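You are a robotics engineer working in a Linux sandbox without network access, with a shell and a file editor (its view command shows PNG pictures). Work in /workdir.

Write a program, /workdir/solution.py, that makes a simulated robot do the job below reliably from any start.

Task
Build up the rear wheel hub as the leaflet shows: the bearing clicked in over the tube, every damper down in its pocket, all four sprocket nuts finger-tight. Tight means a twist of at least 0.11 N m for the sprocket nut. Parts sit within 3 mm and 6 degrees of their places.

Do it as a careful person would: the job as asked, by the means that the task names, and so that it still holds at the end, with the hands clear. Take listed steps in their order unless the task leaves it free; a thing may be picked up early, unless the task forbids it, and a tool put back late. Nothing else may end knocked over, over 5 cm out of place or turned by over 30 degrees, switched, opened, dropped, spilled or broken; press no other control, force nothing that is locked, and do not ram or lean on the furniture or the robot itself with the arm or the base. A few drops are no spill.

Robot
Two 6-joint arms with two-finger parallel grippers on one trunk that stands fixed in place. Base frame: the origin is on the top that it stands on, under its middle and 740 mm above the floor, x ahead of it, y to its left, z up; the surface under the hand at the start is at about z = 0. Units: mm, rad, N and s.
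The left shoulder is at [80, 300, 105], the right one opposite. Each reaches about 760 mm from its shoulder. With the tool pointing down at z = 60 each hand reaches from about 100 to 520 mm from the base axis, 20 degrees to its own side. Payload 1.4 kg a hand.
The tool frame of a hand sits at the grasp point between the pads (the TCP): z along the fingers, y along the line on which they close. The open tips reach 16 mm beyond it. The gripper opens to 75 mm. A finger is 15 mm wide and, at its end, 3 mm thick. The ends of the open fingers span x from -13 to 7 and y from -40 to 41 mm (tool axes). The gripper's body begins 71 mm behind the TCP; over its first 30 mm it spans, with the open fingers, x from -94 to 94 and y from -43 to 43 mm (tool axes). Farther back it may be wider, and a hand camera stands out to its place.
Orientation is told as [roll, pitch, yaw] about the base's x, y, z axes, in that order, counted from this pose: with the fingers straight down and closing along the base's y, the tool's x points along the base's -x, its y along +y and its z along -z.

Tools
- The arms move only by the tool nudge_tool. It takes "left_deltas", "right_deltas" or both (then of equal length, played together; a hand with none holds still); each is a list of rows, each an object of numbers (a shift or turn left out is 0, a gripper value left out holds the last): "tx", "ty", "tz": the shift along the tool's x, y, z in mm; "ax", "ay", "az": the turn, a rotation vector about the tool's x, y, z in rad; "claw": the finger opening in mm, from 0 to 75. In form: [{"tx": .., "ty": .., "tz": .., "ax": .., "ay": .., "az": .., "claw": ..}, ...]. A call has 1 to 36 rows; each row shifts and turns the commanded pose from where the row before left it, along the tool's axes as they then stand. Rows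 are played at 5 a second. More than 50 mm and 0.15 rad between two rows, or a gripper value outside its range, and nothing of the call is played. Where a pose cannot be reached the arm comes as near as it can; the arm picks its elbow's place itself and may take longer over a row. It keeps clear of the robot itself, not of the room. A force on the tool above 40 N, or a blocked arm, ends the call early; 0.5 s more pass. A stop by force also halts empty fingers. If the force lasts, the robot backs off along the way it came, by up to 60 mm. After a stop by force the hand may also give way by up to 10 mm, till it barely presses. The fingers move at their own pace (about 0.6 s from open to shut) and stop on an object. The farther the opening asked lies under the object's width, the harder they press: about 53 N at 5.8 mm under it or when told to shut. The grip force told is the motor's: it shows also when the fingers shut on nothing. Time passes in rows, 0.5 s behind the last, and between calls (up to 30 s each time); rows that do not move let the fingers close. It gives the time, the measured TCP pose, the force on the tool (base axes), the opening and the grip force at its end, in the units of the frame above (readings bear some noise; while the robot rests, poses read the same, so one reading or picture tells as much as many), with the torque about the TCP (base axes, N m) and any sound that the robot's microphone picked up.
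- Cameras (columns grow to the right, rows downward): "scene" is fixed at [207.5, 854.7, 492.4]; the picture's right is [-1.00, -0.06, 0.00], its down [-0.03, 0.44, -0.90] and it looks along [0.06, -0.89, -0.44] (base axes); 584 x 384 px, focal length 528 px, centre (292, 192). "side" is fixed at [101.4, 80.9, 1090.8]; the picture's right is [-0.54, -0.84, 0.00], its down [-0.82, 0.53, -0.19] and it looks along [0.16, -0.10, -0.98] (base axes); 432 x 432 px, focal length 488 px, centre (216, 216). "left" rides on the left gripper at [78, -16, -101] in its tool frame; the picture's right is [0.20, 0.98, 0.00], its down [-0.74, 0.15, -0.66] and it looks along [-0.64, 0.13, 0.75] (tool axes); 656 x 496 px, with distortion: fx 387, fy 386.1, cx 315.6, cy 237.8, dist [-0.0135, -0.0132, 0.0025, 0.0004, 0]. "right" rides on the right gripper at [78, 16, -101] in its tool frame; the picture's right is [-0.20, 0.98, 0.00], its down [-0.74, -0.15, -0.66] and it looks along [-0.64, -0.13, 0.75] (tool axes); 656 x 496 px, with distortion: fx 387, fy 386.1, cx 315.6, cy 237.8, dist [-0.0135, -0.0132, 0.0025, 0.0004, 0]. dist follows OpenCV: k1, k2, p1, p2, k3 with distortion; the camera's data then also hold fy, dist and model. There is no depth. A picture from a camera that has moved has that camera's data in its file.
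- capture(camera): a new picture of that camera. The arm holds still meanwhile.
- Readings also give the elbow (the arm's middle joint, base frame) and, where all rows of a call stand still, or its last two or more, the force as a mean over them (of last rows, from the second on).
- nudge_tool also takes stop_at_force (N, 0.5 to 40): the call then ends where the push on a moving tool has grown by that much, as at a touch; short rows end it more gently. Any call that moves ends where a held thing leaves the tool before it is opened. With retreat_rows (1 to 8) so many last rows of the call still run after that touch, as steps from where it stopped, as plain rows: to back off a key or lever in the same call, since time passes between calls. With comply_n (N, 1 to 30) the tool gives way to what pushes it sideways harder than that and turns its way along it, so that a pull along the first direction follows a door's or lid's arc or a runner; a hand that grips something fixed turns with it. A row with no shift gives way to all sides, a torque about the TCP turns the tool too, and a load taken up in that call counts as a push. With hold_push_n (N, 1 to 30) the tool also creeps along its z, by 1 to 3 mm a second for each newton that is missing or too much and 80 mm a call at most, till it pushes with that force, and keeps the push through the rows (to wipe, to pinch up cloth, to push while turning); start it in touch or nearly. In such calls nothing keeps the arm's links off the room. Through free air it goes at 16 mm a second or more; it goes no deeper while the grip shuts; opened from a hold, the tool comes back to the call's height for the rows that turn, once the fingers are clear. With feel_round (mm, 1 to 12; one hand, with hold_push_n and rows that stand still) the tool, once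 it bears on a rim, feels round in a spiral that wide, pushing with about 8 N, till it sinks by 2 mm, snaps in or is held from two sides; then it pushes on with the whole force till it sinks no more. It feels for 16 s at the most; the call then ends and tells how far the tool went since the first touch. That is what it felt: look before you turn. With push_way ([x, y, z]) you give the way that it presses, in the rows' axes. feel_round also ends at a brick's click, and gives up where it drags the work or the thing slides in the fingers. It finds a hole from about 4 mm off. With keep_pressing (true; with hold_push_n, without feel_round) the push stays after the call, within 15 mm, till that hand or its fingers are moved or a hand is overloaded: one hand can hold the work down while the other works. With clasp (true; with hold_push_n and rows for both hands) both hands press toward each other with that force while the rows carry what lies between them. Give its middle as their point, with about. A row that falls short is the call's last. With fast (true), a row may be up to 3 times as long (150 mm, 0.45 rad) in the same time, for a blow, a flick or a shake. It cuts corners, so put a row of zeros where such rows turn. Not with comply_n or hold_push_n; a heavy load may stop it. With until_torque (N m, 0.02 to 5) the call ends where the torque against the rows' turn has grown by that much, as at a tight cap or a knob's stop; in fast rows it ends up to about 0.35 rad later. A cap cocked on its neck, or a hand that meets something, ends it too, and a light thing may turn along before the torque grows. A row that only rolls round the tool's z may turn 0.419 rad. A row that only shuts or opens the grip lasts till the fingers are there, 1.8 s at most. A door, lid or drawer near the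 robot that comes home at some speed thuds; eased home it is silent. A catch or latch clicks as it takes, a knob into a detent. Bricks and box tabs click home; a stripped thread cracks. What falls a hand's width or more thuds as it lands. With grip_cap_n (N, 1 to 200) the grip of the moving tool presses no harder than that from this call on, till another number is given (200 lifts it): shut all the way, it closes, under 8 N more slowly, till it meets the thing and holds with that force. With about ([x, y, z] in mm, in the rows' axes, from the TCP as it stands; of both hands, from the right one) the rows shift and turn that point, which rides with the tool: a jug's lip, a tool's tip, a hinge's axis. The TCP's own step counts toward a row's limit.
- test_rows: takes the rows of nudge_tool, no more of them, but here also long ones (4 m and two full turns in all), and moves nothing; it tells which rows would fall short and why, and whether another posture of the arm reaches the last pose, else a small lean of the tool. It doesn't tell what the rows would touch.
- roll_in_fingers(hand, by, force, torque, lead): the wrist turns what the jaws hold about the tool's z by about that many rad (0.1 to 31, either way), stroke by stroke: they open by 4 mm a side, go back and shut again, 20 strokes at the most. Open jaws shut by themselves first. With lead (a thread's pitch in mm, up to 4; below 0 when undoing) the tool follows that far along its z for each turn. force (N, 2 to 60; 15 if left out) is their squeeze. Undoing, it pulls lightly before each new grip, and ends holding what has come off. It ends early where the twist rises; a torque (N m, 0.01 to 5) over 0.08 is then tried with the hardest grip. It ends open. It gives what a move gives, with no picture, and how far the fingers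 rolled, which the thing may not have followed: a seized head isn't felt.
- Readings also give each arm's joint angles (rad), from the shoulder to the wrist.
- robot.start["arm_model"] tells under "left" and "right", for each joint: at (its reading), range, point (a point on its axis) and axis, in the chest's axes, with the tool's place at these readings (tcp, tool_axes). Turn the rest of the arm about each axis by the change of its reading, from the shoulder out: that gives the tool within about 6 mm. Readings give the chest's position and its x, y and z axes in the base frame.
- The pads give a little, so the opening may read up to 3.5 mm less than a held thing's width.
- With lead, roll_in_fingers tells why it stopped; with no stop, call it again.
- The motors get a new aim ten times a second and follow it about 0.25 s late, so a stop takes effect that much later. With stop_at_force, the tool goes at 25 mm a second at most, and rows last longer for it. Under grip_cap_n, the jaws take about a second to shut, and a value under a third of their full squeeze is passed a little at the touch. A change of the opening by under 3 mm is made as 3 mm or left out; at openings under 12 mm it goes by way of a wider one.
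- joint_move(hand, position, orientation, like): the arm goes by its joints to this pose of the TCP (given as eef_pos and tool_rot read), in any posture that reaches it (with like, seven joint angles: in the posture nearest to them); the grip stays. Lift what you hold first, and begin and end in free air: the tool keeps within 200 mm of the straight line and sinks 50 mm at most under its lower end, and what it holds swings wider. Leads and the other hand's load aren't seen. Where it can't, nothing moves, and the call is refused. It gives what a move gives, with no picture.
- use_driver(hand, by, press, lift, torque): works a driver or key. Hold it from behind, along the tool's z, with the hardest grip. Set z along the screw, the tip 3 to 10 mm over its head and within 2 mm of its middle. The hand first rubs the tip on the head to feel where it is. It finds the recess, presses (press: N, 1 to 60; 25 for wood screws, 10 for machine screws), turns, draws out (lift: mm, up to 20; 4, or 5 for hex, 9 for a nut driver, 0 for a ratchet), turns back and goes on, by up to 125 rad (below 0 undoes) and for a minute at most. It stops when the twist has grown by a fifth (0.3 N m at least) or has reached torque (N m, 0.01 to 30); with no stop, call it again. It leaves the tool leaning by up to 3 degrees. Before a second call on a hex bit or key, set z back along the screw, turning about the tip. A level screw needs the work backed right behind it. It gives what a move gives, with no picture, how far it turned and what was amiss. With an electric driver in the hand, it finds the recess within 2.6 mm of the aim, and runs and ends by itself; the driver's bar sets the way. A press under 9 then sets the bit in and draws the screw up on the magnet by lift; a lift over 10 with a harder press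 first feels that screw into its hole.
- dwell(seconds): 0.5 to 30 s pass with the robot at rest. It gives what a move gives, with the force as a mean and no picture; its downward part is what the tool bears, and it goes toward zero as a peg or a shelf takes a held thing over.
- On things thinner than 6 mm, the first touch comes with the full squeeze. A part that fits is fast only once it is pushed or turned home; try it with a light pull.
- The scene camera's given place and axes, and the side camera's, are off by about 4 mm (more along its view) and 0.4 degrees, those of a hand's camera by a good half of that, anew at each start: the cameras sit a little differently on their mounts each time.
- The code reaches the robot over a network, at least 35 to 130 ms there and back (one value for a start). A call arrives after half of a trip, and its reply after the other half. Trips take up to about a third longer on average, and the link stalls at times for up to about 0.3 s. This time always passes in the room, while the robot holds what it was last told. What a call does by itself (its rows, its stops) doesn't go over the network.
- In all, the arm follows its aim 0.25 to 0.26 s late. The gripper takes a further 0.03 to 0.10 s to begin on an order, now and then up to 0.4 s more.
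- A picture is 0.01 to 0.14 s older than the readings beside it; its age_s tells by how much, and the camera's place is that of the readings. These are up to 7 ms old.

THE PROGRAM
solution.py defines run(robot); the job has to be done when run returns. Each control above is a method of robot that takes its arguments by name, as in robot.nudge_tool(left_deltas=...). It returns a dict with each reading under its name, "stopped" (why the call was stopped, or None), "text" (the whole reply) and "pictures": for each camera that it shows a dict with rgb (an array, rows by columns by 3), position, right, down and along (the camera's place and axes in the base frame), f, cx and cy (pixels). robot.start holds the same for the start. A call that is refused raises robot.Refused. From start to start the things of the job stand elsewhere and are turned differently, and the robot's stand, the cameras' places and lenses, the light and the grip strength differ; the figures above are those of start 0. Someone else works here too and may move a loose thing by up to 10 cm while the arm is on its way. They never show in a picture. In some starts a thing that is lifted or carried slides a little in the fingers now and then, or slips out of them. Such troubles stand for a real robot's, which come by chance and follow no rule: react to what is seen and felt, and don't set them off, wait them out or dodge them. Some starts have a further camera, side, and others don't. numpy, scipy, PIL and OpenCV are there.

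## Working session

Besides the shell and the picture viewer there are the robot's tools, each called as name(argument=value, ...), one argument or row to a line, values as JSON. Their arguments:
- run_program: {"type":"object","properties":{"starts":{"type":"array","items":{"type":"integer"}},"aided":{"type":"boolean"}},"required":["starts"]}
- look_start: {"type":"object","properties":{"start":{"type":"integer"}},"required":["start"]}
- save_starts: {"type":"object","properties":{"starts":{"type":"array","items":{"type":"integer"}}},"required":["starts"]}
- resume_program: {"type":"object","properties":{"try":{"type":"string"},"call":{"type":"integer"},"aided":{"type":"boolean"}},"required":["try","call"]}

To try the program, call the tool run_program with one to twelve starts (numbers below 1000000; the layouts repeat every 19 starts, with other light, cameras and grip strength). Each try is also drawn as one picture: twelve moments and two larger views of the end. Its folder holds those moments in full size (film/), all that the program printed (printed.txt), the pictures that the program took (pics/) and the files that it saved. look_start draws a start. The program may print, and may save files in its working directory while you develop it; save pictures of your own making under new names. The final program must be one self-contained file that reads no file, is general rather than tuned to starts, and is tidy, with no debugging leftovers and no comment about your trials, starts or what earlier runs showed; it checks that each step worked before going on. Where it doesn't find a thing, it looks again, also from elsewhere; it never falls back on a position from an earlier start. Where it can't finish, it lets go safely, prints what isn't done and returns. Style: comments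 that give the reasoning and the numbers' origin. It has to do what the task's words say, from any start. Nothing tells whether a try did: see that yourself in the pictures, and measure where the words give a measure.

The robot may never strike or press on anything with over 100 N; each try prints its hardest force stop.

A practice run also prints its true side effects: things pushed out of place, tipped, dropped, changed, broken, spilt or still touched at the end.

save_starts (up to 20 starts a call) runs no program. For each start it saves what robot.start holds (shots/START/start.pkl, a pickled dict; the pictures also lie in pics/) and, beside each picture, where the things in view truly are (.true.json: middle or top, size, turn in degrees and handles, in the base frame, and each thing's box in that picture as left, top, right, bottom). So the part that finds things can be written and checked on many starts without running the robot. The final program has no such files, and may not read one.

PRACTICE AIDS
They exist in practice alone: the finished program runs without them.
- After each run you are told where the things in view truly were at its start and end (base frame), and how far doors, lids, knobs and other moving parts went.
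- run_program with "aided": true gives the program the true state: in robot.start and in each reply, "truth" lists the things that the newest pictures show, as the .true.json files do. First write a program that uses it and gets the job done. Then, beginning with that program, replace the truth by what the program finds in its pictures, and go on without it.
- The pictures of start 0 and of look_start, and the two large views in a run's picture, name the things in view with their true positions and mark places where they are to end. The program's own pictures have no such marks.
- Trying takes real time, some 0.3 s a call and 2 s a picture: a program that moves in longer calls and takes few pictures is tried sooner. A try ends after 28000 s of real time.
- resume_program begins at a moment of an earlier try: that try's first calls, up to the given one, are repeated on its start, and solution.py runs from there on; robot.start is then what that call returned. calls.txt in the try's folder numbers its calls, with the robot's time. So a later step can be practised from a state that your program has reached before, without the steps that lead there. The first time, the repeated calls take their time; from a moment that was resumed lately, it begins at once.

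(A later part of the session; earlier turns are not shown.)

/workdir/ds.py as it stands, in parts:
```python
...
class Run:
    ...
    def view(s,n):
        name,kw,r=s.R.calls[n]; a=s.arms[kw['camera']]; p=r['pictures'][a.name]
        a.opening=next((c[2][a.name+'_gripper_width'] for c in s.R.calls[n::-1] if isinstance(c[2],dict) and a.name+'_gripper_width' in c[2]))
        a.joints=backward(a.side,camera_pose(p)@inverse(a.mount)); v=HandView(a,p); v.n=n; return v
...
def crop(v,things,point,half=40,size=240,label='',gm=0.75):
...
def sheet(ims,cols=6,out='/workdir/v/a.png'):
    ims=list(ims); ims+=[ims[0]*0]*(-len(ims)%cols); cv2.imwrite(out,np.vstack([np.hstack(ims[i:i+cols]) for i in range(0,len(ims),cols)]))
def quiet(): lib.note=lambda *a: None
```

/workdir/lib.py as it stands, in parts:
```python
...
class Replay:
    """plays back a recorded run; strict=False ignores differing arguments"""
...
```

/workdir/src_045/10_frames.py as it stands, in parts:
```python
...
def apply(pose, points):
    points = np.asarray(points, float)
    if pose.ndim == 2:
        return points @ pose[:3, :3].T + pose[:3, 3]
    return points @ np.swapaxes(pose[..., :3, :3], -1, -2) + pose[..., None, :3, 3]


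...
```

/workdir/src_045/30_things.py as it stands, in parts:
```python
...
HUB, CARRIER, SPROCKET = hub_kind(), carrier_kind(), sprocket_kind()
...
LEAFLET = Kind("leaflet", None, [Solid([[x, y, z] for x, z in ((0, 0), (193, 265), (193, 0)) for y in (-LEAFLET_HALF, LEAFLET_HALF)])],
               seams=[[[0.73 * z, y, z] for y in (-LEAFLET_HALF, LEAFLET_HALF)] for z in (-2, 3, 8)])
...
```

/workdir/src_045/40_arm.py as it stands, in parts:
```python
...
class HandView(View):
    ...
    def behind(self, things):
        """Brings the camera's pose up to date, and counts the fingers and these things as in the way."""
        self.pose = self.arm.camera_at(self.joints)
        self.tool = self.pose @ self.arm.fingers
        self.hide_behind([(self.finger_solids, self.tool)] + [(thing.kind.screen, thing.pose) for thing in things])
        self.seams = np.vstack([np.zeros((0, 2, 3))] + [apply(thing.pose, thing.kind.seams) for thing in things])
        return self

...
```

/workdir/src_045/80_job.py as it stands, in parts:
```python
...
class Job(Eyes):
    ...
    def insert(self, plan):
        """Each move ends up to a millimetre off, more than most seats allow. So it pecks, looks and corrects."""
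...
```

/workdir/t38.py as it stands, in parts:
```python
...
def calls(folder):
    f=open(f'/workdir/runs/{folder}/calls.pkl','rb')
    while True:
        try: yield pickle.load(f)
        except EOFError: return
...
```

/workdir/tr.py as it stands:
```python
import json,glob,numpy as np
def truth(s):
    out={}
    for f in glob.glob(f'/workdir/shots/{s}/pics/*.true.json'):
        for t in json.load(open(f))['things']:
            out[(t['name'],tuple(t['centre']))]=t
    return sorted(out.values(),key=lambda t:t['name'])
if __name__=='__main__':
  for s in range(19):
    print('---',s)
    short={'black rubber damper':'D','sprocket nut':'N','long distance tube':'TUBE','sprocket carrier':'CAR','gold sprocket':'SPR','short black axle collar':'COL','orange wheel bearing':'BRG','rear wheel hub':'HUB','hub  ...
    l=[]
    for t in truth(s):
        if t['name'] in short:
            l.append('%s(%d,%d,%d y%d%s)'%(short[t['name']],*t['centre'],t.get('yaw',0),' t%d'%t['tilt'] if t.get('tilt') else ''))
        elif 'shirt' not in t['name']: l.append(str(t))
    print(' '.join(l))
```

```bash
cd /workdir && cat cr.py t62.py; cat src/30_things.py; W=220 ./lg.sh 045_start245 96 135 "at \[\|test_rows"
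```

```text
# cr.py RUN half call...: crops around the fingertips (raw | overlay picture of the run)
from ds import *
import sys
quiet(); r=Run(sys.argv[1]); half=float(sys.argv[2]); ims=[]
for n in map(int,sys.argv[3:]):
    v=r.view(n).behind([]); p=apply(v.tool,[0,0,14.]); f=f'/workdir/runs/{r.name}/o{n:04d}.jpg'
    if os.path.exists(f):
        o=cv2.imread(f)[::-1,::-1]; px=(v.pixels(p)+.5)*2-.5; size=340; sc=size/(2*half*v.scale(p))/2
        im=cv2.warpAffine(np.ascontiguousarray(o),np.array([[sc,0,size/2-sc*px[0]],[0,sc,size/2-sc*px[1]]]),(size,size),flags=cv2.INTER_CUBIC)[::-1,::-1]
        im=np.ascontiguousarray((255*(im/255)**.75).astype(np.uint8)); cv2.putText(im,str(n),(2,14),0,.5,(0,255,255),1,cv2.LINE_AA); ims.append(im)
    else: ims.append(crop(v,[],p,half,340,str(n)))
sheet(ims,4)
from ds import *
quiet(); r=Run('045_start245'); C=r.R.calls
rows=[]; ser=0; end=None
for l in r.log:
    if 'onward True' in l: ser+=1; end=np.array(re.findall(r'\[([-0-9. ]+)\] 0',l)[-1].split(),float)
    if 'stands' in l and ser>2:
        n=int(l[1:].split()[0]); s=np.array(l.split('stands [')[1].split(']')[0].split(),float); lag=float(l.split('lag ')[1].split()[0])
        v=r.view(n); a=np.arctan2(end[1],end[0])+yaw_of(r.L[HUB].pose); R=turn(Z,-a)[:3,:3]
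        rows.append([ser-2,n,*(R@s[:3]),*(R@s[3:]),lag,v.tool[2,3]+FLEX*lag,*(R@v.tool[:3,0])[:2]])
rows=np.array(rows); np.set_printoptions(precision=1,suppress=True,linewidth=200)
for s in np.unique(rows[:,0]):
    q=rows[rows[:,0]==s]; print(int(s),'tool x',q[0,-2:],'mean',q[:,2:-2].mean(0),'sd',q[:,2:-2].std(0),'rad',q[:,5].min().round(1),q[:,5].max().round(1),'tan',q[:,6].min().round(1),q[:,6].max().round(1))
print(rows[:16,1:-2])
# ---------------------------------------------------------------- the hand's form
# In the tool frame, measured in pictures of the fingers. Each finger is a fin: its front edge (on the
# camera's side) is straight, its back slants away toward -x.

TIP = 16.0
OPEN = 75.0
FINGER_FRONT = 7.0
FINGER_Z = np.array([16.0, 11.0, 0.0, -15.0, -30.0, -45.0, -55.0, -62.0])
FINGER_BACK = np.array([-6.0, -9.8, -18.8, -29.3, -40.2, -62.0, -88.0, -94.0])
FINGER_THICK = np.array([2.7, 3.2, 5.1, 8.8, 15.0, 21.4, 26.0, 28.0])


def finger_slice(z, spacing=1e3):
    """Points on the inner and outer face of the +y finger, shut."""
    back, thick = (np.interp(-z, -FINGER_Z, values) for values in (FINGER_BACK, FINGER_THICK))
    xs = np.linspace(back, FINGER_FRONT, int((FINGER_FRONT - back) / spacing) + 2)
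    return [[x, y, z] for x in xs for y in (0, thick)]


def both_fingers(points, opening):
    points = np.add(points, [0, opening / 2, 0])
    return [points, points * [1, -1, 1]]


def finger_solids(opening):
    pieces = [sum((finger_slice(z) for z in levels), []) for levels in (FINGER_Z[:3], FINGER_Z[2:5], FINGER_Z[4:])]
    return [Solid(points) for piece in pieces for points in both_fingers(piece, opening)]


FINGER_POINTS = sum((finger_slice(z, 5 + (TIP - z) / 5) for z in (16, 12, 7, 1, -6, -15, -25, -36, -47, -60)), [])


def hand_points(side, opening):
    """Points on the fingers, the gripper's body and the camera, for telling how near they come to things."""
    # They lie so close that the standing tube can't pass between them.
    grid = [[x, y, z] for x in np.linspace(-94, 5, 7) for y in np.linspace(-43, 43, 7) for z in (-66, -83, -101)]
    body = [[x, y, z] for x, y, z in grid if x == -94 or abs(y) == 43 or z == -66 and x < -40]
    camera = [[x, y - 16 * side, z] for x, z in ((62, -108), (86, -86), (106, -110), (84, -132)) for y in (-19, 19)]
    return np.vstack(both_fingers(FINGER_POINTS, opening) + [body, camera, [[40, 0, -112]]])


def finger_shape():
    """The outline of the open fingers as their own camera sees it."""
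    edges = []
    for way in (-1, 1):
        back = [[x, way * OPEN / 2, z] for x, z in ((-10.7, 9.8), (-19.75, -1.2), (-30.1, -16.2), (-41.05, -31.2))]
        front = [[6.55, way * (OPEN / 2 + y), z]
                 for y, z in ((2.96, 10.8), (4.76, 0.8), (6.84, -11.2), (13.81, -28.2), (21.41, -46.2))]
        edges += [line(a, b, 8, (-1, 0, 1)) for a, b in zip(back, back[1:])]
        edges += [line(a, b, 8, (0, way, 0)) for a, b in zip(front, front[1:])]
        edges.append(line([5.5, way * (OPEN / 2 + 0.6), TIP], [5.5, way * (OPEN / 2 + 1.4), TIP], 4, Z))
    return Shape(edges)


# ---------------------------------------------------------------- the things
# Sizes in mm, measured in hand camera pictures. Each origin lies in the middle of the underside, but a
# damper's lies on the hub's axis, with its pocket along x.

BOARD_TOP, MAT_TOP = 12.0, 14.0
BOARD_HALF = np.array([135.0, 370.0])
HUB_HEIGHT, BOSS_TOP, SEAT_FLOOR, POCKET_FLOOR = 70.0, 66.0, 56.3, 48.0
CARRIER_DISC, CARRIER_BOSS, STUD_TOP, STUD_CIRCLE = 23.15, 35.0, 41.35, 45.0
SPROCKET_TOP = CARRIER_DISC + 6.0
LEAFLET_HALF, MAT_HALF = 210.0, 85.0
STUDS = ring_points(STUD_CIRCLE, 0, 4, 45 * DEG)


class Kind:
    """A kind of thing.

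    bulk:  the room that it takes.
    folds: how often it looks the same in a full turn about its z (0: it is round).
    screen: what of it hides other things, if not all its bulk.
    seams: the ends of its long straight edges, which a part's outline could be mistaken for.
    """

    def __init__(self, name, shape, bulk, folds=0, screen=None, seams=()):
        self.name, self.shape, self.bulk, self.folds, self.screen = name, shape, bulk, folds, screen or bulk
        self.seams = np.reshape(seams, (-1, 2, 3))
        self.points = np.vstack([solid.corners for solid in bulk])
        self.middle = (self.points.min(0) + self.points.max(0)) / 2
        self.height, self.radius = self.points[:, 2].max(), np.linalg.norm(self.points - self.middle, axis=1).max()


def slab_kind(name, half, bottom, top):
    lower, upper = ([[x * half[0], y * half[1], z] for x, y in ((1, 1), (-1, 1), (-1, -1), (1, -1))] for z in (bottom, top))
    seams = [[corners[k - 1], corners[k]] for corners in (lower, upper) for k in range(4)]
    return Kind(name, Shape([outline(upper, 12)]), [Slab(lower + upper)], 2, seams=seams)


def hub_kind():
    rib = np.vstack([line([26, y, 68.7], [55, y, 68.7], 7) for y in (-1.6, 1.6)])
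    edges = [circle(62.0, HUB_HEIGHT, 64), circle(57.1, HUB_HEIGHT, 64), circle(22.74, BOSS_TOP, 32),
             circle(18.87, BOSS_TOP, 28), circle(9.9, SEAT_FLOOR, 14), circle(72.3, 47.2, 40), fourfold(rib, 45 * DEG)]
    walls = [Ring(57.1, 62, 0, HUB_HEIGHT), Ring(18.87, 22.74, 0, BOSS_TOP)]
    floors = [Ring(9.9, 19, 0, SEAT_FLOOR), Ring(19, 72.3, 0, POCKET_FLOOR)]
    ribs = [Solid(apply(turn(Z, (45 + 90 * k) * DEG), block([22, -1.6, POCKET_FLOOR], [58, 1.6, 68.7]).corners)) for k in range(4)]
    return Kind("hub", Shape(edges, walls), walls + floors + ribs, 4)


def carrier_kind():
    studs = [drum(4, CARRIER_DISC, STUD_TOP, 8, at) for at in STUDS]
    boss = Ring(11.4, 24.5, CARRIER_DISC, CARRIER_BOSS)
    edges = [circle(59.3, CARRIER_DISC, 64), circle(23.46, CARRIER_BOSS, 32), circle(17.74, CARRIER_BOSS + 0.2, 32, 1),
             circle(11.4, CARRIER_BOSS + 0.2, 12)] + [circle(2.95, STUD_TOP, 8, centre=at) for at in STUDS]
    bulk = [Ring(0, 60, 0, CARRIER_DISC), boss] + studs
    return Kind("carrier", Shape(edges, bulk[1:]), bulk, 4, [Ring(0, 60, 17, CARRIER_DISC)] + bulk[1:])


def sprocket_kind():
    holes = [(0, 0, 25.25)] + [(x, y, 11.7) for x, y, _ in ring_points(48.1, 0, 4)] + [(x, y, 4.25) for x, y, _ in STUDS]
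    edges = [circle(radius, 6, int(4 + 1.44 * radius), centre=(x, y)) for x, y, radius in holes]
    return Kind("sprocket", Shape(edges), [Ring(25.25, 74.5, 0, 6)], 4, [Plate(74.5, 6, holes)])


def wheel_kind(carrier, sprocket):
    """The carrier with the sprocket on it, which hides its rim."""
    raised = shift(z=CARRIER_DISC)
    holes = carried(raised, sprocket.shape.edges)
    holes = holes[np.abs(np.linalg.norm(holes[:, :2], axis=1) - STUD_CIRCLE) + np.abs(np.abs(holes[:, 0]) - np.abs(holes[:, 1])) > 12]
    edges = [holes, carrier.shape.edges[carrier.shape.edges[:, 2] > CARRIER_DISC]]
    return Kind("wheel", Shape(edges, carrier.shape.solids), carrier.bulk + [Ring(25.25, 74.5, CARRIER_DISC, SPROCKET_TOP)], 4)


def sleeve_solid(radius, chamfer, height):
    levels = ((radius - 0.6 * chamfer, 0), (radius, chamfer), (radius, height - chamfer), (radius - 0.6 * chamfer, height))
    return Solid(np.vstack([ring_points(r, z, 32) for r, z in levels]))


def tube_kind():
    edges = [circle(r, z, count, brighter) for z in (0, 44) for r, count, brighter in ((9.05, 28, 0), (6.05, 22, 1))]
    return Kind("tube", Shape(edges, [sleeve_solid(9.3, 0.5, 44)], flank=(9.35, 1, 43)), [drum(9.5, 0, 44, 12)])


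def collar_kind():
    edges = [circle(r, z, 32) for r, z in ((10.36, 0), (10.85, 0.85), (10.85, 23.15), (10.36, 24))]
    bores = [circle(6.15, z, 20, 1) for z in (0, 24)]
    shape = Shape(edges, [sleeve_solid(10.85, 0.85, 24)], flank=(10.85, 1, 23), dark=True, inner=bores)
    return Kind("collar", shape, [drum(11, 0, 24, 12)])


def bearing_kind():
    rings = ((18.4, 40, 0), (15.52, 36, 0), (9.17, 24, 0), (6.12, 20, 1))
    edges = [circle(r, z, count, brighter) for z in (0, 12) for r, count, brighter in rings]
    return Kind("bearing", Shape(edges, [drum(18.4, 0, 12, 32)]), [drum(18.5, 0, 12, 16)])


def nut_kind():
    top, foot = ring_points(7.37, 12.8, 6), ring_points(7.37, 1.2, 6)
    edges = [outline(list(top), 1.9), circle(4.15, 12.8, 20, 1), circle(4.15, 0, 20, 1), circle(8.5, 1.2, 24), circle(8.5, 0, 24)]
    solids = [Solid(np.vstack([top, foot])), drum(8.5, 0, 1.2, 16)]
    return Kind("nut", Shape(edges + [line(a, b, 4) for a, b in zip(top, foot)], solids), solids, 6)


def damper_kind():
    """Two rubber blocks, chamfered above and below, and a thin web between their undersides."""

    def level(corners, radius, z):
        inner, end, outer, slot = corners
        arc = np.linspace(np.arctan2(outer[1], outer[0]), np.arctan2(slot[1], slot[0]), 5)
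        return np.array([[*inner, z], [*end, z]] + [[radius * np.cos(a), radius * np.sin(a), z] for a in arc])

    wide = ((23.1, 6.0), (20.76, 16.2), (41.5, 37.0), (55.3, 6.0))
    narrow = ((25.0, 7.6), (23.1, 16.6), (41.4, 35.0), (53.6, 7.6))
    levels = np.array([level(narrow, 54.2, 0), level(wide, 55.6, 3.8), level(wide, 55.6, 16.85), level(narrow, 54.2, 20)])
    edges, inner, solids = [], [], []
    for corners in (levels, levels * [1, -1, 1]):
        rims = [[line(a, b, n) for a, b, n in zip(ring, np.roll(ring, -1, 0), (4, 10, 3, 3, 3, 3, 10))] for ring in corners]
        edges += sum(rims, []) + [line(corners[k, i], corners[k + 1, i], n) for i in (0, 1, 2, 6) for k, n in enumerate((2, 5, 2))]
        inner += rims[3] + [dim(edge) for edge in rims[2] + [line(corners[1, i], corners[2, i], 5) for i in (0, 1, 2, 6)]]
        solids.append(Solid(corners.reshape(-1, 3)))
    edges += [line([x, -5, z], [x, 5, z], 5) for x in (27.45, 49.4) for z in (0, 2.45)]
    solids.append(block([27.45, -8, 0], [49.4, 8, 2.45]))
    return Kind("damper", Shape(edges, solids, dark=True, inner=inner), solids, 1)


BOARD, MAT = slab_kind("board", BOARD_HALF, 0, BOARD_TOP), slab_kind("mat", (MAT_HALF, MAT_HALF), BOARD_TOP, MAT_TOP)
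BOARD_RIM = outline(BOARD.seams[4:, 0], 1.5)
HUB, CARRIER, SPROCKET = hub_kind(), carrier_kind(), sprocket_kind()
WHEEL = wheel_kind(CARRIER, SPROCKET)
TUBE, COLLAR, BEARING, NUT, DAMPER = tube_kind(), collar_kind(), bearing_kind(), nut_kind(), damper_kind()
LEAFLET = Kind("leaflet", None, [Solid([[x, y, z] for x, z in ((0, 0), (193, 265), (193, 0)) for y in (-LEAFLET_HALF, LEAFLET_HALF)])],
               seams=[[[0.73 * z, y, z] for y in (-LEAFLET_HALF, LEAFLET_HALF)] for z in (-2, 3, 8)])
BARS = Kind("bars", None, [block([-67, y - 7, 0], [67, y + 7, 12]) for y in (-35, 35)])  # that the sprocket waits on
# In the board's frame: the wall on the right and a rag on the left, each with 15 mm to spare.
SURROUNDINGS = Kind("surroundings", None, [block([-400, -800, 0], [400, -705, 800]), block([-130, 450, 0], [220, 800, 90])])
# The robot's post and the feet of its arms, with 10 mm to spare: the calibration may shift the frame by that much.
# A foot's plate is thin, but the robot counts the room over it as its body, up to the first joint.
STAND = Kind("stand", None, [drum(60, 0, 75), drum(40, 0, 700, 12)] + [drum(58, 0, 150, 12, (60, y)) for y in (-300, 300)]
             + [block([10, y - 112, 0], [110, y + 112, 76]) for y in (-300, 300)])


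class Thing:
    """flat: whether it rests on a level, and doesn't lean. level: the height of its origin when it was last set down."""

    def __init__(self, kind, pose, flat=True):
        self.kind, self.pose, self.flat, self.level = kind, pose, flat, pose[2, 3]

    @property
    def middle(self):
        return apply(self.pose, self.kind.middle)
[98 701s] base hub 0.64 130 [-0.13 0.06 0.12 0.8 0.53 0.88]
[98 701s] seated bearing 0.79 228 0.78 high 0.19 tilt 0.35 [0. 0.05]
[98 701s] checkpoint left11
[98 703s] PLAN damper [456. 71. 22.] 0 left lean -8 cost 2.46 True [38. 0. 80.]
[101 713s] board 0.87 22 [ 0.93 -0.33 0. ]
[101 713s] see damper (247, 0.8, True, array([-0.01, 0.34, 0.29, 1.24, -1.69, -1.09]), 'z', 11.354880798173307)
[105 723s] took damper 28.8 [-0.11 0.09 0.19 -0.13 0. 0.51]
[107 730s] held damper 0.65 188 0.72 [ 0.82 -0.87 1.29 -0.41 0.16 1. ] 28.8
[107 730s] onward True 1.35 [38. 0. 80.] 0
[110 739s] held damper 0.68 208 0.75 [ 0.56 -0.45 0.27 -0.23 0.05 0.12] 28.8
[110 739s] base hub 0.64 99 [-0.18 -0.04 0.08 -0.58 -1. 0.13]
[112 743s] held damper 0.6 157 0.67 [-0.24 -0.47 1.25 0.98 0.4 -0.04] 28.8
[112 743s] base hub 0.61 92 [-0.19 0. -0.21 -0.43 -0.34 -0.21]
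[112 743s] trim [ 0.41 -0.13 -0.91]
[114 751s] held damper 0.55 146 0.64 [-0.04 0.04 -0.2 -0.04 -0.08 -0.04] 28.8
[114 751s] base hub 0.63 92 [-0.51 0.06 0.17 -0.5 -0.91 -1.47]
[114 751s] stands [ 0.36 -0.24 -0.08 0.19 -0.61 -3.19] lag 3.95 [3.2, -1.8, 11.4]
[116 768s] held damper 0.56 147 0.65 [ 0.02 0.08 -0.05 -0.15 -0.03 0.09] 28.8
[116 768s] base hub 0.62 88 [-0.48 0.08 -0.02 -0.08 -0.42 -1.58]
[116 768s] stands [ 0.54 -0.3 0.06 -0.02 -0.43 -3.12] lag 4.02 [-2.3, 2.0, 4.6]
[118 780s] held damper 0.58 146 0.65 [-0.01 0.07 0.03 -0.07 0.04 0.13] 28.8
[118 780s] base hub 0.64 95 [-0.47 0.14 -0.06 -0.26 0.01 -1.35]
[118 780s] stands [ 0.52 -0.49 0.07 0.35 -0.75 -3.42] lag 3.95 [3.2, -2.2, 10.8]
[120 797s] held damper 0.56 122 0.63 [-0.07 0.12 -0.09 -0.18 -0.01 0.15] 28.8
[120 797s] base hub 0.64 95 [-0.53 0.24 0.13 0.38 0.53 -1.61]
[120 797s] stands [ 0.61 -0.43 0.2 0.17 -0.75 -3.37] lag 3.74 [-2.9, 2.7, 7.4]
[122 812s] held damper 0.6 129 0.65 [ 0.42 0.17 -0.45 -0.57 -0.1 0.11] 28.8
[122 812s] base hub 0.63 96 [-0.44 0.11 -0.19 0.16 0.2 -1.4 ]
[122 812s] stands [ 0.59 0.19 0.92 -0.65 -0.26 -3.52] lag 4.06 [1.3, -2.0, 12.3]
[124 827s] held damper 0.61 116 0.62 [-0.63 0.32 -0.47 0.01 -0.16 0.05] 28.8
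[124 827s] base hub 0.63 92 [-0.56 -0.01 -0.4 0.02 -0.32 -1.18]
[124 827s] stands [ 1.08 -0.15 1.68 -0.89 0.25 -3.16] lag 4.42 [3.2, -2.4, 11.0]
[126 839s] held damper 0.59 119 0.62 [-0.08 0. -0.05 -0.05 0.01 0.12] 28.8
[126 839s] base hub 0.63 96 [-0.52 0.17 -0.07 0.51 0.4 -1.13]
[126 839s] stands [ 1.09 -0.41 1.02 -0.07 -0.39 -3.43] lag 4.04 [0.4, -2.3, 11.5]
[128 859s] held damper 0.61 121 0.63 [-0.2 0.09 0.02 0.09 0. 0.07] 28.8
[128 859s] base hub 0.64 95 [-0.47 0.15 -0.05 -0.18 0.04 -1.52]
[128 859s] stands [ 1.05 -0.79 0.38 -0.41 -0.42 -3.27] lag 3.74 [0.7, -0.4, 11.6]
[130 871s] held damper 0.63 127 0.64 [-0.14 0.17 -0.08 -0.05 -0.01 0.05] 28.8
[130 871s] base hub 0.64 99 [-0.48 0.12 -0.03 0.11 0.23 -1.1 ]
[130 871s] stands [ 1.48 -0.62 0.09 -0.07 -0.27 -3.52] lag 3.97 [2.6, -2.8, 11.5]
[132 886s] held damper 0.62 121 0.63 [ 0.08 0.04 0.09 -0.04 0.08 0.1 ] 28.8
[132 886s] base hub 0.64 98 [-0.47 0.13 -0.11 0.09 0.43 -1.44]
[132 886s] stands [ 1.35 -0.56 -0.18 -0.27 -0.28 -3.43] lag 3.82 [-3.6, 2.9, 6.1]
[134 897s] wide 0.62 112 0.61 -> 0.6 134 0.65
[134 897s] held damper 0.62 112 0.61 [-0.13 0.03 -0.1 0. -0. 0.07] 28.8
[134 897s] base hub 0.64 97 [-0.5 0.08 0.01 0.21 0.34 -1.15]
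[134 897s] stands [ 1.6 -0.47 -0.14 -0.51 -0.09 -3.38] lag 4.1 [2.2, -2.6, 10.4]
```

```bash
cd /workdir && cat ds.py; ls runs | tail -40; ls runs/045_start245 | grep -v "^o0" | head -30; ls runs/045_start245/pics | head
```

```text
# dev: perception data set from recorded runs
from lib import *
import lib, re, os
from tr import truth as layout_truth
RUNS=['007_start%d'%s for s in (23,24,25,26,27,29,31,34,35,37)]+['035_start%d'%s for s in (38,41,47,49)]+['036_start%d'%s for s in (42,44,48,56,57)]
KN={k.name:k for k in RESTS}
class Run:
    def __init__(s,name):
        s.name=name; s.start=int(name.split('start')[1]); s.R=R=Replay(name); s.arms={k:Arm(R,k) for k in ('left','right')}
        f=f'/workdir/runs/{name}/cal2.pkl'
        if not os.path.exists(f):
            if name.startswith('007'):
                arms,views,L,T,W=calibrated(s.start); lf=find_leaflet(views,L[BOARD]); L[LEAFLET]=lf; arms={a.name:a for a in arms}
            else:
                job=ck(name+'/survey'); arms={a.name:a for a in job.arms}; L={t.kind:t for t in job.room.things}
            pickle.dump(({k:(a.errors,a.fingers) for k,a in arms.items()},{k.name:L[k].pose for k in (BOARD,HUB,CARRIER,SPROCKET,LEAFLET) if L.get(k)}),open(f,'wb'))
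        A,P=pickle.load(open(f,'rb'))
        for k,a in s.arms.items(): a.errors,a.fingers=A[k]
        s.L={k:Thing(k,P[k.name]) for k in (BOARD,HUB,CARRIER,SPROCKET,LEAFLET) if k.name in P}
        s.board=s.L[BOARD]; tr=layout_truth(s.start%19); b=[t for t in tr if 'board' in t['name']][0]['centre']; W=s.board.pose@shift(-b[0],-b[1],0)
        s.T=[(KN[NAMES[t['name']]],apply(W,t['centre']),t['tilt']) for t in tr if NAMES.get(t['name']) in KN]
        s.room=room=Room(); room.furnish(s.L)
        s.caps=[n for n,c in enumerate(R.calls) if c[0]=='capture']
        for n in s.caps[:14]: k=R.calls[n][1]['camera']; s.arms[k].casts.append(colour_cast(R.calls[n][2]['pictures'][k]))
        lg=f'/workdir/runs/{name}/log.txt'; s.log=open(lg).read().split('\n') if os.path.exists(lg) else []
    def view(s,n):
        name,kw,r=s.R.calls[n]; a=s.arms[kw['camera']]; p=r['pictures'][a.name]
        a.opening=next((c[2][a.name+'_gripper_width'] for c in s.R.calls[n::-1] if isinstance(c[2],dict) and a.name+'_gripper_width' in c[2]))
        a.joints=backward(a.side,camera_pose(p)@inverse(a.mount)); v=HandView(a,p); v.n=n; return v
    def survey(s): return [s.view(n) for n in s.caps[:14]]
    def lines(s,pat): return [(int(l[1:].split()[0]),l) for l in s.log if re.search(pat,l)]
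    def nearest(s,p,kind=None):
        return min((t for t in s.T if kind is None or t[0] is kind),key=lambda t:np.linalg.norm(t[1]-p))
def crop(v,things,point,half=40,size=240,label='',gm=0.75):
    px=v.pixels(np.array(point,float)); sc=size/(2*half*v.focal[0]/np.linalg.norm(place(v.pose)-point))
    M=np.array([[sc,0,size/2-sc*px[0]],[0,sc,size/2-sc*px[1]]]); im=cv2.warpAffine((255*(v.rgb[:,:,::-1]/255)**gm).astype(np.uint8),M,(size,size),flags=cv2.INTER_CUBIC)
    for t in things:
        E=carried(t.pose,v.edges_of(t.kind.shape,t.pose))
        for u in (v.pixels(E[:,:3])@M[:,:2].T+M[:,2]) if len(E) else []: cv2.circle(im,(int(u[0]*16),int(u[1]*16)),10,(0,0,255),-1,cv2.LINE_AA,4)
    im=np.ascontiguousarray(im[::-1,::-1])
    for i,l in enumerate(label.split('\n')): cv2.putText(im,l,(2,11+12*i),0,.38,(0,255,255),1,cv2.LINE_AA)
    return im
def sheet(ims,cols=6,out='/workdir/v/a.png'):
    ims=list(ims); ims+=[ims[0]*0]*(-len(ims)%cols); cv2.imwrite(out,np.vstack([np.hstack(ims[i:i+cols]) for i in range(0,len(ims),cols)]))
def quiet(): lib.note=lambda *a: None
039_start130
039_start132
040_start128
041_start128
042_start190
042_start192
042_start193
042_start195
042_start197
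042_start198
042_start199
042_start203
042_start204
042_start207
043_start198
044_start213
044_start214
044_start215
044_start217
044_start219
044_start220
044_start221
044_start223
044_start225
044_start227
045_start228
045_start229
045_start230
045_start231
045_start235
045_start236
045_start237
045_start240
045_start241
045_start243
045_start245
045_start246
X2.pkl
X3.pkl
damper_g.pkl
cal2.pkl
calls.pkl
calls.txt
film
film.png
left11.ck
left12.ck
log.txt
pics
printed.txt
solution.py
survey.ck
000_left.json
000_left.png
000_right.json
000_right.png
000_scene.json
000_scene.png
000_side.json
000_side.png
005_right.json
005_right.png
```

```bash
cd /workdir && cat > t63.py <<'E'
from ds import *
import sys
quiet(); r=Run(sys.argv[1]); half=float(sys.argv[2]); ims=[]
for n in map(int,sys.argv[3:]):
    v=r.view(n).behind([]); p=apply(v.tool,[8,0,22.]); ims.append(crop(v,[],p,half,700,str(n),0.55))
sheet(ims,2)
E
python3 t63.py 045_start245 48 110 112 114 128
```

```text
(no output)
```

View /workdir/v/a.png

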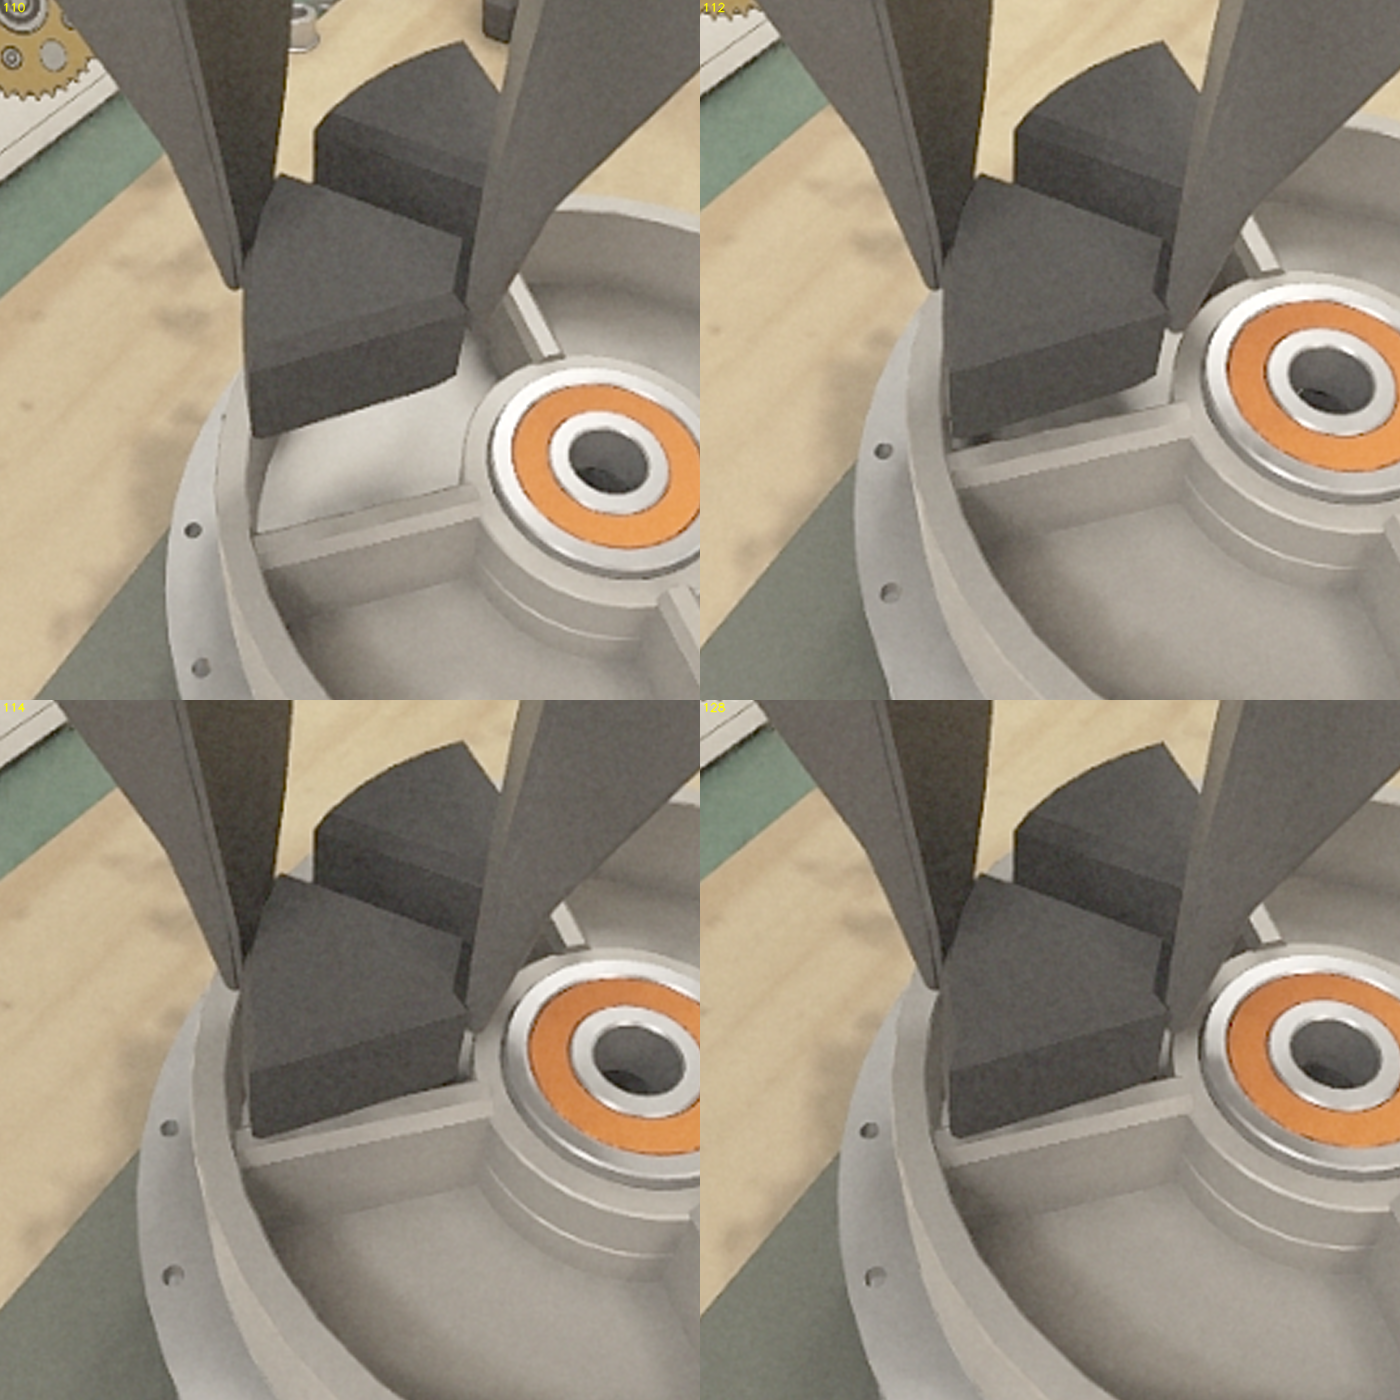

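```bash
cd /workdir && cat > t64.py <<'E'
from ds import *
import sys
quiet(); R=Replay(sys.argv[1]); a=sys.argv[2]
np.set_printoptions(precision=3,suppress=True,linewidth=220)
for n in range(int(sys.argv[3]),int(sys.argv[4])):
    name,kw,r=R.calls[n]
    if name=='nudge_tool' and isinstance(r,dict):
        print(n,len(kw.get(a+'_deltas',[])),np.array(r[a+'_eef_pos']),np.array(r[a+'_tool_rot']),'F',np.array(r[a+'_contact_force']),'T',np.array(r[a+'_ft_torque']),'q',np.array(r[a+'_joint angles']))
E
python3 t64.py 045_start245 left 106 134; python3 - <<'E'
import sys; sys.path.insert(0,'/workdir')
from ds import *
r=Run('045_start245'); print(r.L[HUB].pose.round(2), r.L[LEAFLET].pose.round(1)); print(r.R.calls[113][2]['text'])
E
```

```text
106 6 [458.8  74.7  81.5] [ 0.009 -0.218 -0.677] F [-4.7  2.  -2.6] T [-0.05 -0.05  0.04] q [ 0.52   0.738  0.     0.972  1.215  1.546 -0.154]
109 10 [344.4  66.6 141.2] [ 0.079 -0.232 -1.224] F [-3.   2.4 -2.7] T [-0.05  0.    0.  ] q [ 0.724  0.295  0.     1.408  1.196  1.531 -0.485]
111 3 [344.6  66.1 120.9] [ 0.065 -0.189 -1.211] F [ 0.7 -0.6  2.1] T [ 0.04  0.02 -0.02] q [ 0.73   0.337  0.     1.431  1.175  1.541 -0.473]
113 6 [344.4  63.7 111.5] [ 0.059 -0.178 -1.194] F [ 3.2 -1.8 11.4] T [ 0.1   0.23 -0.02] q [ 0.733  0.354  0.     1.445  1.155  1.545 -0.454]
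115 12 [344.6  64.1 111.7] [ 0.061 -0.177 -1.196] F [-2.3  2.   4.6] T [0.06 0.12 0.02] q [ 0.733  0.354  0.     1.445  1.157  1.548 -0.456]
117 11 [344.7  63.8 111.7] [ 0.063 -0.18  -1.197] F [ 3.2 -2.2 10.8] T [ 0.11  0.15 -0.01] q [ 0.735  0.353  0.     1.449  1.154  1.548 -0.454]
119 12 [344.9  64.6 111.6] [ 0.059 -0.18  -1.192] F [-2.9  2.7  7.4] T [ 0.12  0.12 -0.03] q [ 0.73   0.353  0.     1.449  1.154  1.543 -0.456]
121 11 [344.2  65.1 111.9] [ 0.059 -0.178 -1.192] F [ 1.3 -2.  12.3] T [ 0.12  0.24 -0.01] q [ 0.731  0.349  0.     1.45   1.155  1.545 -0.454]
123 12 [343.7  64.8 112.1] [ 0.061 -0.18  -1.192] F [ 3.2 -2.4 11. ] T [ 0.07  0.27 -0.03] q [ 0.733  0.347  0.     1.452  1.154  1.546 -0.452]
125 11 [345.4  64.9 111.8] [ 0.061 -0.18  -1.199] F [ 0.4 -2.3 11.5] T [0.12 0.19 0.04] q [ 0.73   0.351  0.     1.45   1.154  1.545 -0.461]
127 12 [344.2  64.9 111.9] [ 0.065 -0.183 -1.211] F [ 0.7 -0.4 11.6] T [ 0.09  0.21 -0.02] q [ 0.733  0.344  0.     1.457  1.147  1.545 -0.469]
129 11 [345.2  64.8 112. ] [ 0.063 -0.178 -1.216] F [ 2.6 -2.8 11.5] T [0.15 0.26 0.07] q [ 0.731  0.351  0.     1.449  1.155  1.543 -0.476]
131 12 [345.   65.2 111.9] [ 0.063 -0.18  -1.22 ] F [-3.6  2.9  6.1] T [-0.01  0.14 -0.06] q [ 0.731  0.347  0.     1.452  1.154  1.543 -0.482]
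133 11 [344.8  65.2 112.2] [ 0.061 -0.177 -1.22 ] F [ 2.2 -2.6 10.4] T [ 0.09  0.22 -0.04] q [ 0.731  0.351  0.     1.449  1.159  1.541 -0.48 ]
[[  1.    -0.07   0.   299.04]
 [  0.07   1.     0.    58.45]
 [  0.     0.     1.    14.  ]
 [  0.     0.     0.     1.  ]] [[  1.   0.   0. 512.]
 [  0.   1.   0.  62.]
 [  0.   0.   1.   0.]
 [  0.   0.   0.   1.]]
time_s: 190.2
left_eef_pos: [344.4, 63.7, 111.5]
left_tool_rot: [0.059, -0.178, -1.194]
left_contact_force: [3.2, -1.8, 11.4]
left_ft_torque: [0.1, 0.23, -0.02]
left_gripper_width: 28.8
left_gripper_force: 58.0
left_joint angles: [0.733, 0.354, 0.0, 1.445, 1.155, 1.545, -0.454]
left_elbow: [143.2, 225.0, 352.8]
right_eef_pos: [207.6, -355.0, 203.0]
right_tool_rot: [0.002, -0.391, -0.351]
right_contact_force: [0.8, 0.9, 0.5]
right_ft_torque: [0.01, 0.01, -0.02]
right_gripper_width: 75.1
right_gripper_force: 0.0
right_joint angles: [-0.36, -0.555, 0.0, 1.904, 1.401, 1.566, -0.009]
right_elbow: [-51.1, -257.9, 329.0]
left joints allow a turn about the tool's z of: [1.571, -2.618]
chest position: [0.1, 0.1, 105.0]
chest axes: [[1.0, 0.0, 0.0001], [0.0, 1.0, 0.0], [-0.0001, 0.0, 1.0]]
```

```bash
cd /workdir && sed -n 108,120p runs/045_start245/calls.txt | cut -c1-200; ls dev; cat dev/record.py; cat build.py; cat tr.py
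```

```text
108 183.1 s test_rows
109 186.2 s nudge_tool
110 186.4 s capture
111 187.9 s nudge_tool
112 188.1 s capture
113 190.2 s nudge_tool
114 190.5 s capture
115 193.8 s nudge_tool
116 194.5 s capture
117 197.8 s nudge_tool
118 198.0 s capture
119 201.5 s nudge_tool
120 201.7 s capture
collect.py
e1.py
e2.py
e3.py
e4.py
e5.py
e6.py
e7.py
e8.py
record.py


# ---- development only: records every call and reply
import pickle as _pickle, sys as _sys, time as _time, traceback as _traceback, io as _io, os as _os
_run = run
class _Recorder:
    def __init__(s, robot):
        s.robot, s.Refused, s.start = robot, robot.Refused, robot.start
        s.file = open('calls.pkl', 'wb'); s.n = 0; s.t0, s.troubles = _time.time(), 0; s.dump('start', {}, robot.start)
    def dump(s, name, kw, r):
        if isinstance(r, dict) and r.get('pictures'):
            r = dict(r, pictures={k: dict(p, rgb=cv2.imencode('.png', p['rgb'])[1]) for k, p in r['pictures'].items() if k in ('left', 'right')})
        _pickle.dump((name, kw, r), s.file); s.file.flush()
    def __getattr__(s, name):
        def call(**kw):
            if _time.time() - s.t0 > 6000 or s.n > 1400 or s.troubles > 14: raise RuntimeError('watchdog')
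            s.n += 1
            try: r = getattr(s.robot, name)(**kw)
            except s.Refused as e:
                s.dump(name, kw, 'REFUSED ' + str(e)); raise
            s.dump(name, kw, r)
            extra = [l for l in r['text'].split('\n') if l and not l.startswith(('left_', 'right_', 'chest', 'time_s', 'every row', 'left joints', 'right joints', 'stops so far'))]
            if extra and name not in ('capture',): note('    >', name, ' / '.join(extra)[:400])
            return r
        return call
class _P(_pickle.Pickler):
    def persistent_id(s, o):
        if isinstance(o, Kind): return ('kind', o.name)
        if isinstance(o, Seat): return ('seat', [k.name for k, v in SEATS.items() if v is o][0])
        if type(o).__name__ in ('_Recorder', 'Replay'): return ('robot', 0)
        if isinstance(o, type) and globals().get(o.__name__) is o and o.__module__ == Kind.__module__: return ('class', o.__name__)
        if isinstance(o, HandView):
            return ('view', o.arm.name, o.joints, o.finger_solids, dict(o.picture, rgb=cv2.imencode('.png', o.picture['rgb'])[1].tobytes()), id(o))
def _save(job, name):
    with open(name + '.ck', 'wb') as f: _P(f).dump((_rec.n, job.__dict__))
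    note('checkpoint', name)
def _load(path, robot, cls):
    views = {}
    class U(_pickle.Unpickler):
        def persistent_load(s, p):
            if p[0] == 'kind': return globals()[p[1].upper()]
            if p[0] == 'robot': return robot
            if p[0] == 'seat': return SEATS[globals()[p[1].upper()]]
            if p[0] == 'class': return globals()[p[1]]
            if p[5] not in views:
                v = HandView.__new__(HandView); pic = dict(p[4], rgb=cv2.imdecode(np.frombuffer(p[4]['rgb'], np.uint8), 1))
                View.__init__(v, pic, None); v.arm, v.joints, v.finger_solids, v.picture = p[1], p[2], p[3], pic; views[p[5]] = v
            return views[p[5]]
    n, d = U(open(path, 'rb')).load(); job = cls.__new__(cls); job.__dict__.update(d)
    if robot is not None: robot.n = n
    for a in job.arms: a.__dict__.setdefault('bias', np.zeros(3))
    job.planner.__dict__.setdefault('daring', 0.0)
    for v in views.values():
        v.arm = [a for a in job.arms if a.name == v.arm][0]; v.arm.__dict__.setdefault('casts', [colour_cast(v.picture)] * 3); v.behind([])
    return job
_shots = {}
def _view(view, *things):
    sc = 2; key = _rec.n
    im = _shots.get(key)
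    if im is None: _shots.clear(); im = _shots[key] = cv2.resize(view.rgb[:, :, ::-1], None, fx=sc, fy=sc, interpolation=cv2.INTER_CUBIC)
    for thing in things:
        E = carried(thing.pose, view.edges_of(thing.kind.shape, thing.pose))
        for u in (view.pixels(E[:, :3]) + .5) * sc - .5 if len(E) else []:
            cv2.circle(im, (int(u[0] * 16), int(u[1] * 16)), 14, (0, 0, 255) if thing.kind in RESTS else (0, 255, 0), -1, cv2.LINE_AA, 4)
    cv2.imwrite('o%04d.jpg' % key, im[:780][::-1, ::-1], [cv2.IMWRITE_JPEG_QUALITY, 80])
def run(robot):
    global note, _rec
    _rec = rec = _Recorder(robot); log = open('log.txt', 'w'); t0 = _time.time()
    np.set_printoptions(suppress=True, linewidth=250, precision=2, legacy='1.25')
    def note(*a):
        if str(a[0]) == 'view': return _view(*a[1:])
        if str(a[0]) == 'TROUBLE': rec.troubles += 1
        if str(a[0]) == 'save': rec.troubles = 0; return _save(*a[1:])
        print('[%d %ds]' % (rec.n, _time.time() - t0), *[round(x, 2) if isinstance(x, float) else x for x in a], file=log, flush=True)
    try: _run(rec)
    except Exception:
        note(_traceback.format_exc()); print(_traceback.format_exc()[-120:])
    note('end')
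import glob,sys,re
parts=[open(f).read().rstrip('\n') for f in sorted(glob.glob('/workdir/src/[0-9]*.py'))]
s='\n\n\n'.join(parts)+'\n'
if 'final' in sys.argv:
    s=re.sub(r'(?m)^ *note\(.*\)\n','',s)
else:
    for f in sys.argv[1:]: s+='\n\n'+open(f).read()
    s+=open('/workdir/dev/record.py').read()
open('/workdir/solution.py','w').write(s)
compile(s,'solution.py','exec')
import json,glob,numpy as np
def truth(s):
    out={}
    for f in glob.glob(f'/workdir/shots/{s}/pics/*.true.json'):
        for t in json.load(open(f))['things']:
            out[(t['name'],tuple(t['centre']))]=t
    return sorted(out.values(),key=lambda t:t['name'])
if __name__=='__main__':
  for s in range(19):
    print('---',s)
    short={'black rubber damper':'D','sprocket nut':'N','long distance tube':'TUBE','sprocket carrier':'CAR','gold sprocket':'SPR','short black axle collar':'COL','orange wheel bearing':'BRG','rear wheel hub':'HUB','hub parts board':'BOARD'}
    l=[]
    for t in truth(s):
        if t['name'] in short:
            l.append('%s(%d,%d,%d y%d%s)'%(short[t['name']],*t['centre'],t.get('yaw',0),' t%d'%t['tilt'] if t.get('tilt') else ''))
        elif 'shirt' not in t['name']: l.append(str(t))
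    print(' '.join(l))
```

```bash
cd /workdir && cat > dev/x1.py <<'E'
import numpy as np
from scipy.spatial.transform import Rotation
def run(robot):
    def show(tag):
        r = robot.capture(camera='left')
        for t in r['truth']:
            if any(k in t['name'] for k in ('hub', 'damper', 'bearing')) and 'board' not in t['name'] and t['centre'][2] > 35:
                print(tag, {k: v for k, v in t.items() if k not in ('box', 'size')})
    def move(d, rows=2):
        r = last[0]
        R = Rotation.from_euler('xyz', r['left_tool_rot']).as_matrix() @ np.diag([-1., 1, -1])
        v = R.T @ np.array(d, float)
        last[0] = r = robot.nudge_tool(left_deltas=[dict(tx=v[0], ty=v[1], tz=v[2])] + [{}] * rows)
        print(d, r['left_eef_pos'], r['left_contact_force'], r['left_ft_torque'], r['left_gripper_width'], r['stopped'])
    last = [robot.nudge_tool(left_deltas=[{}] * 3)]
    print(last[0]['left_eef_pos'], last[0]['left_contact_force'], last[0]['left_ft_torque'])
    show('0')
    for k in range(4):
        move([0, 0, -3]); show(str(k + 1))
    robot.capture(camera='scene'); robot.capture(camera='side')
E
cp dev/x1.py solution.py
```

```text
(no output)
```

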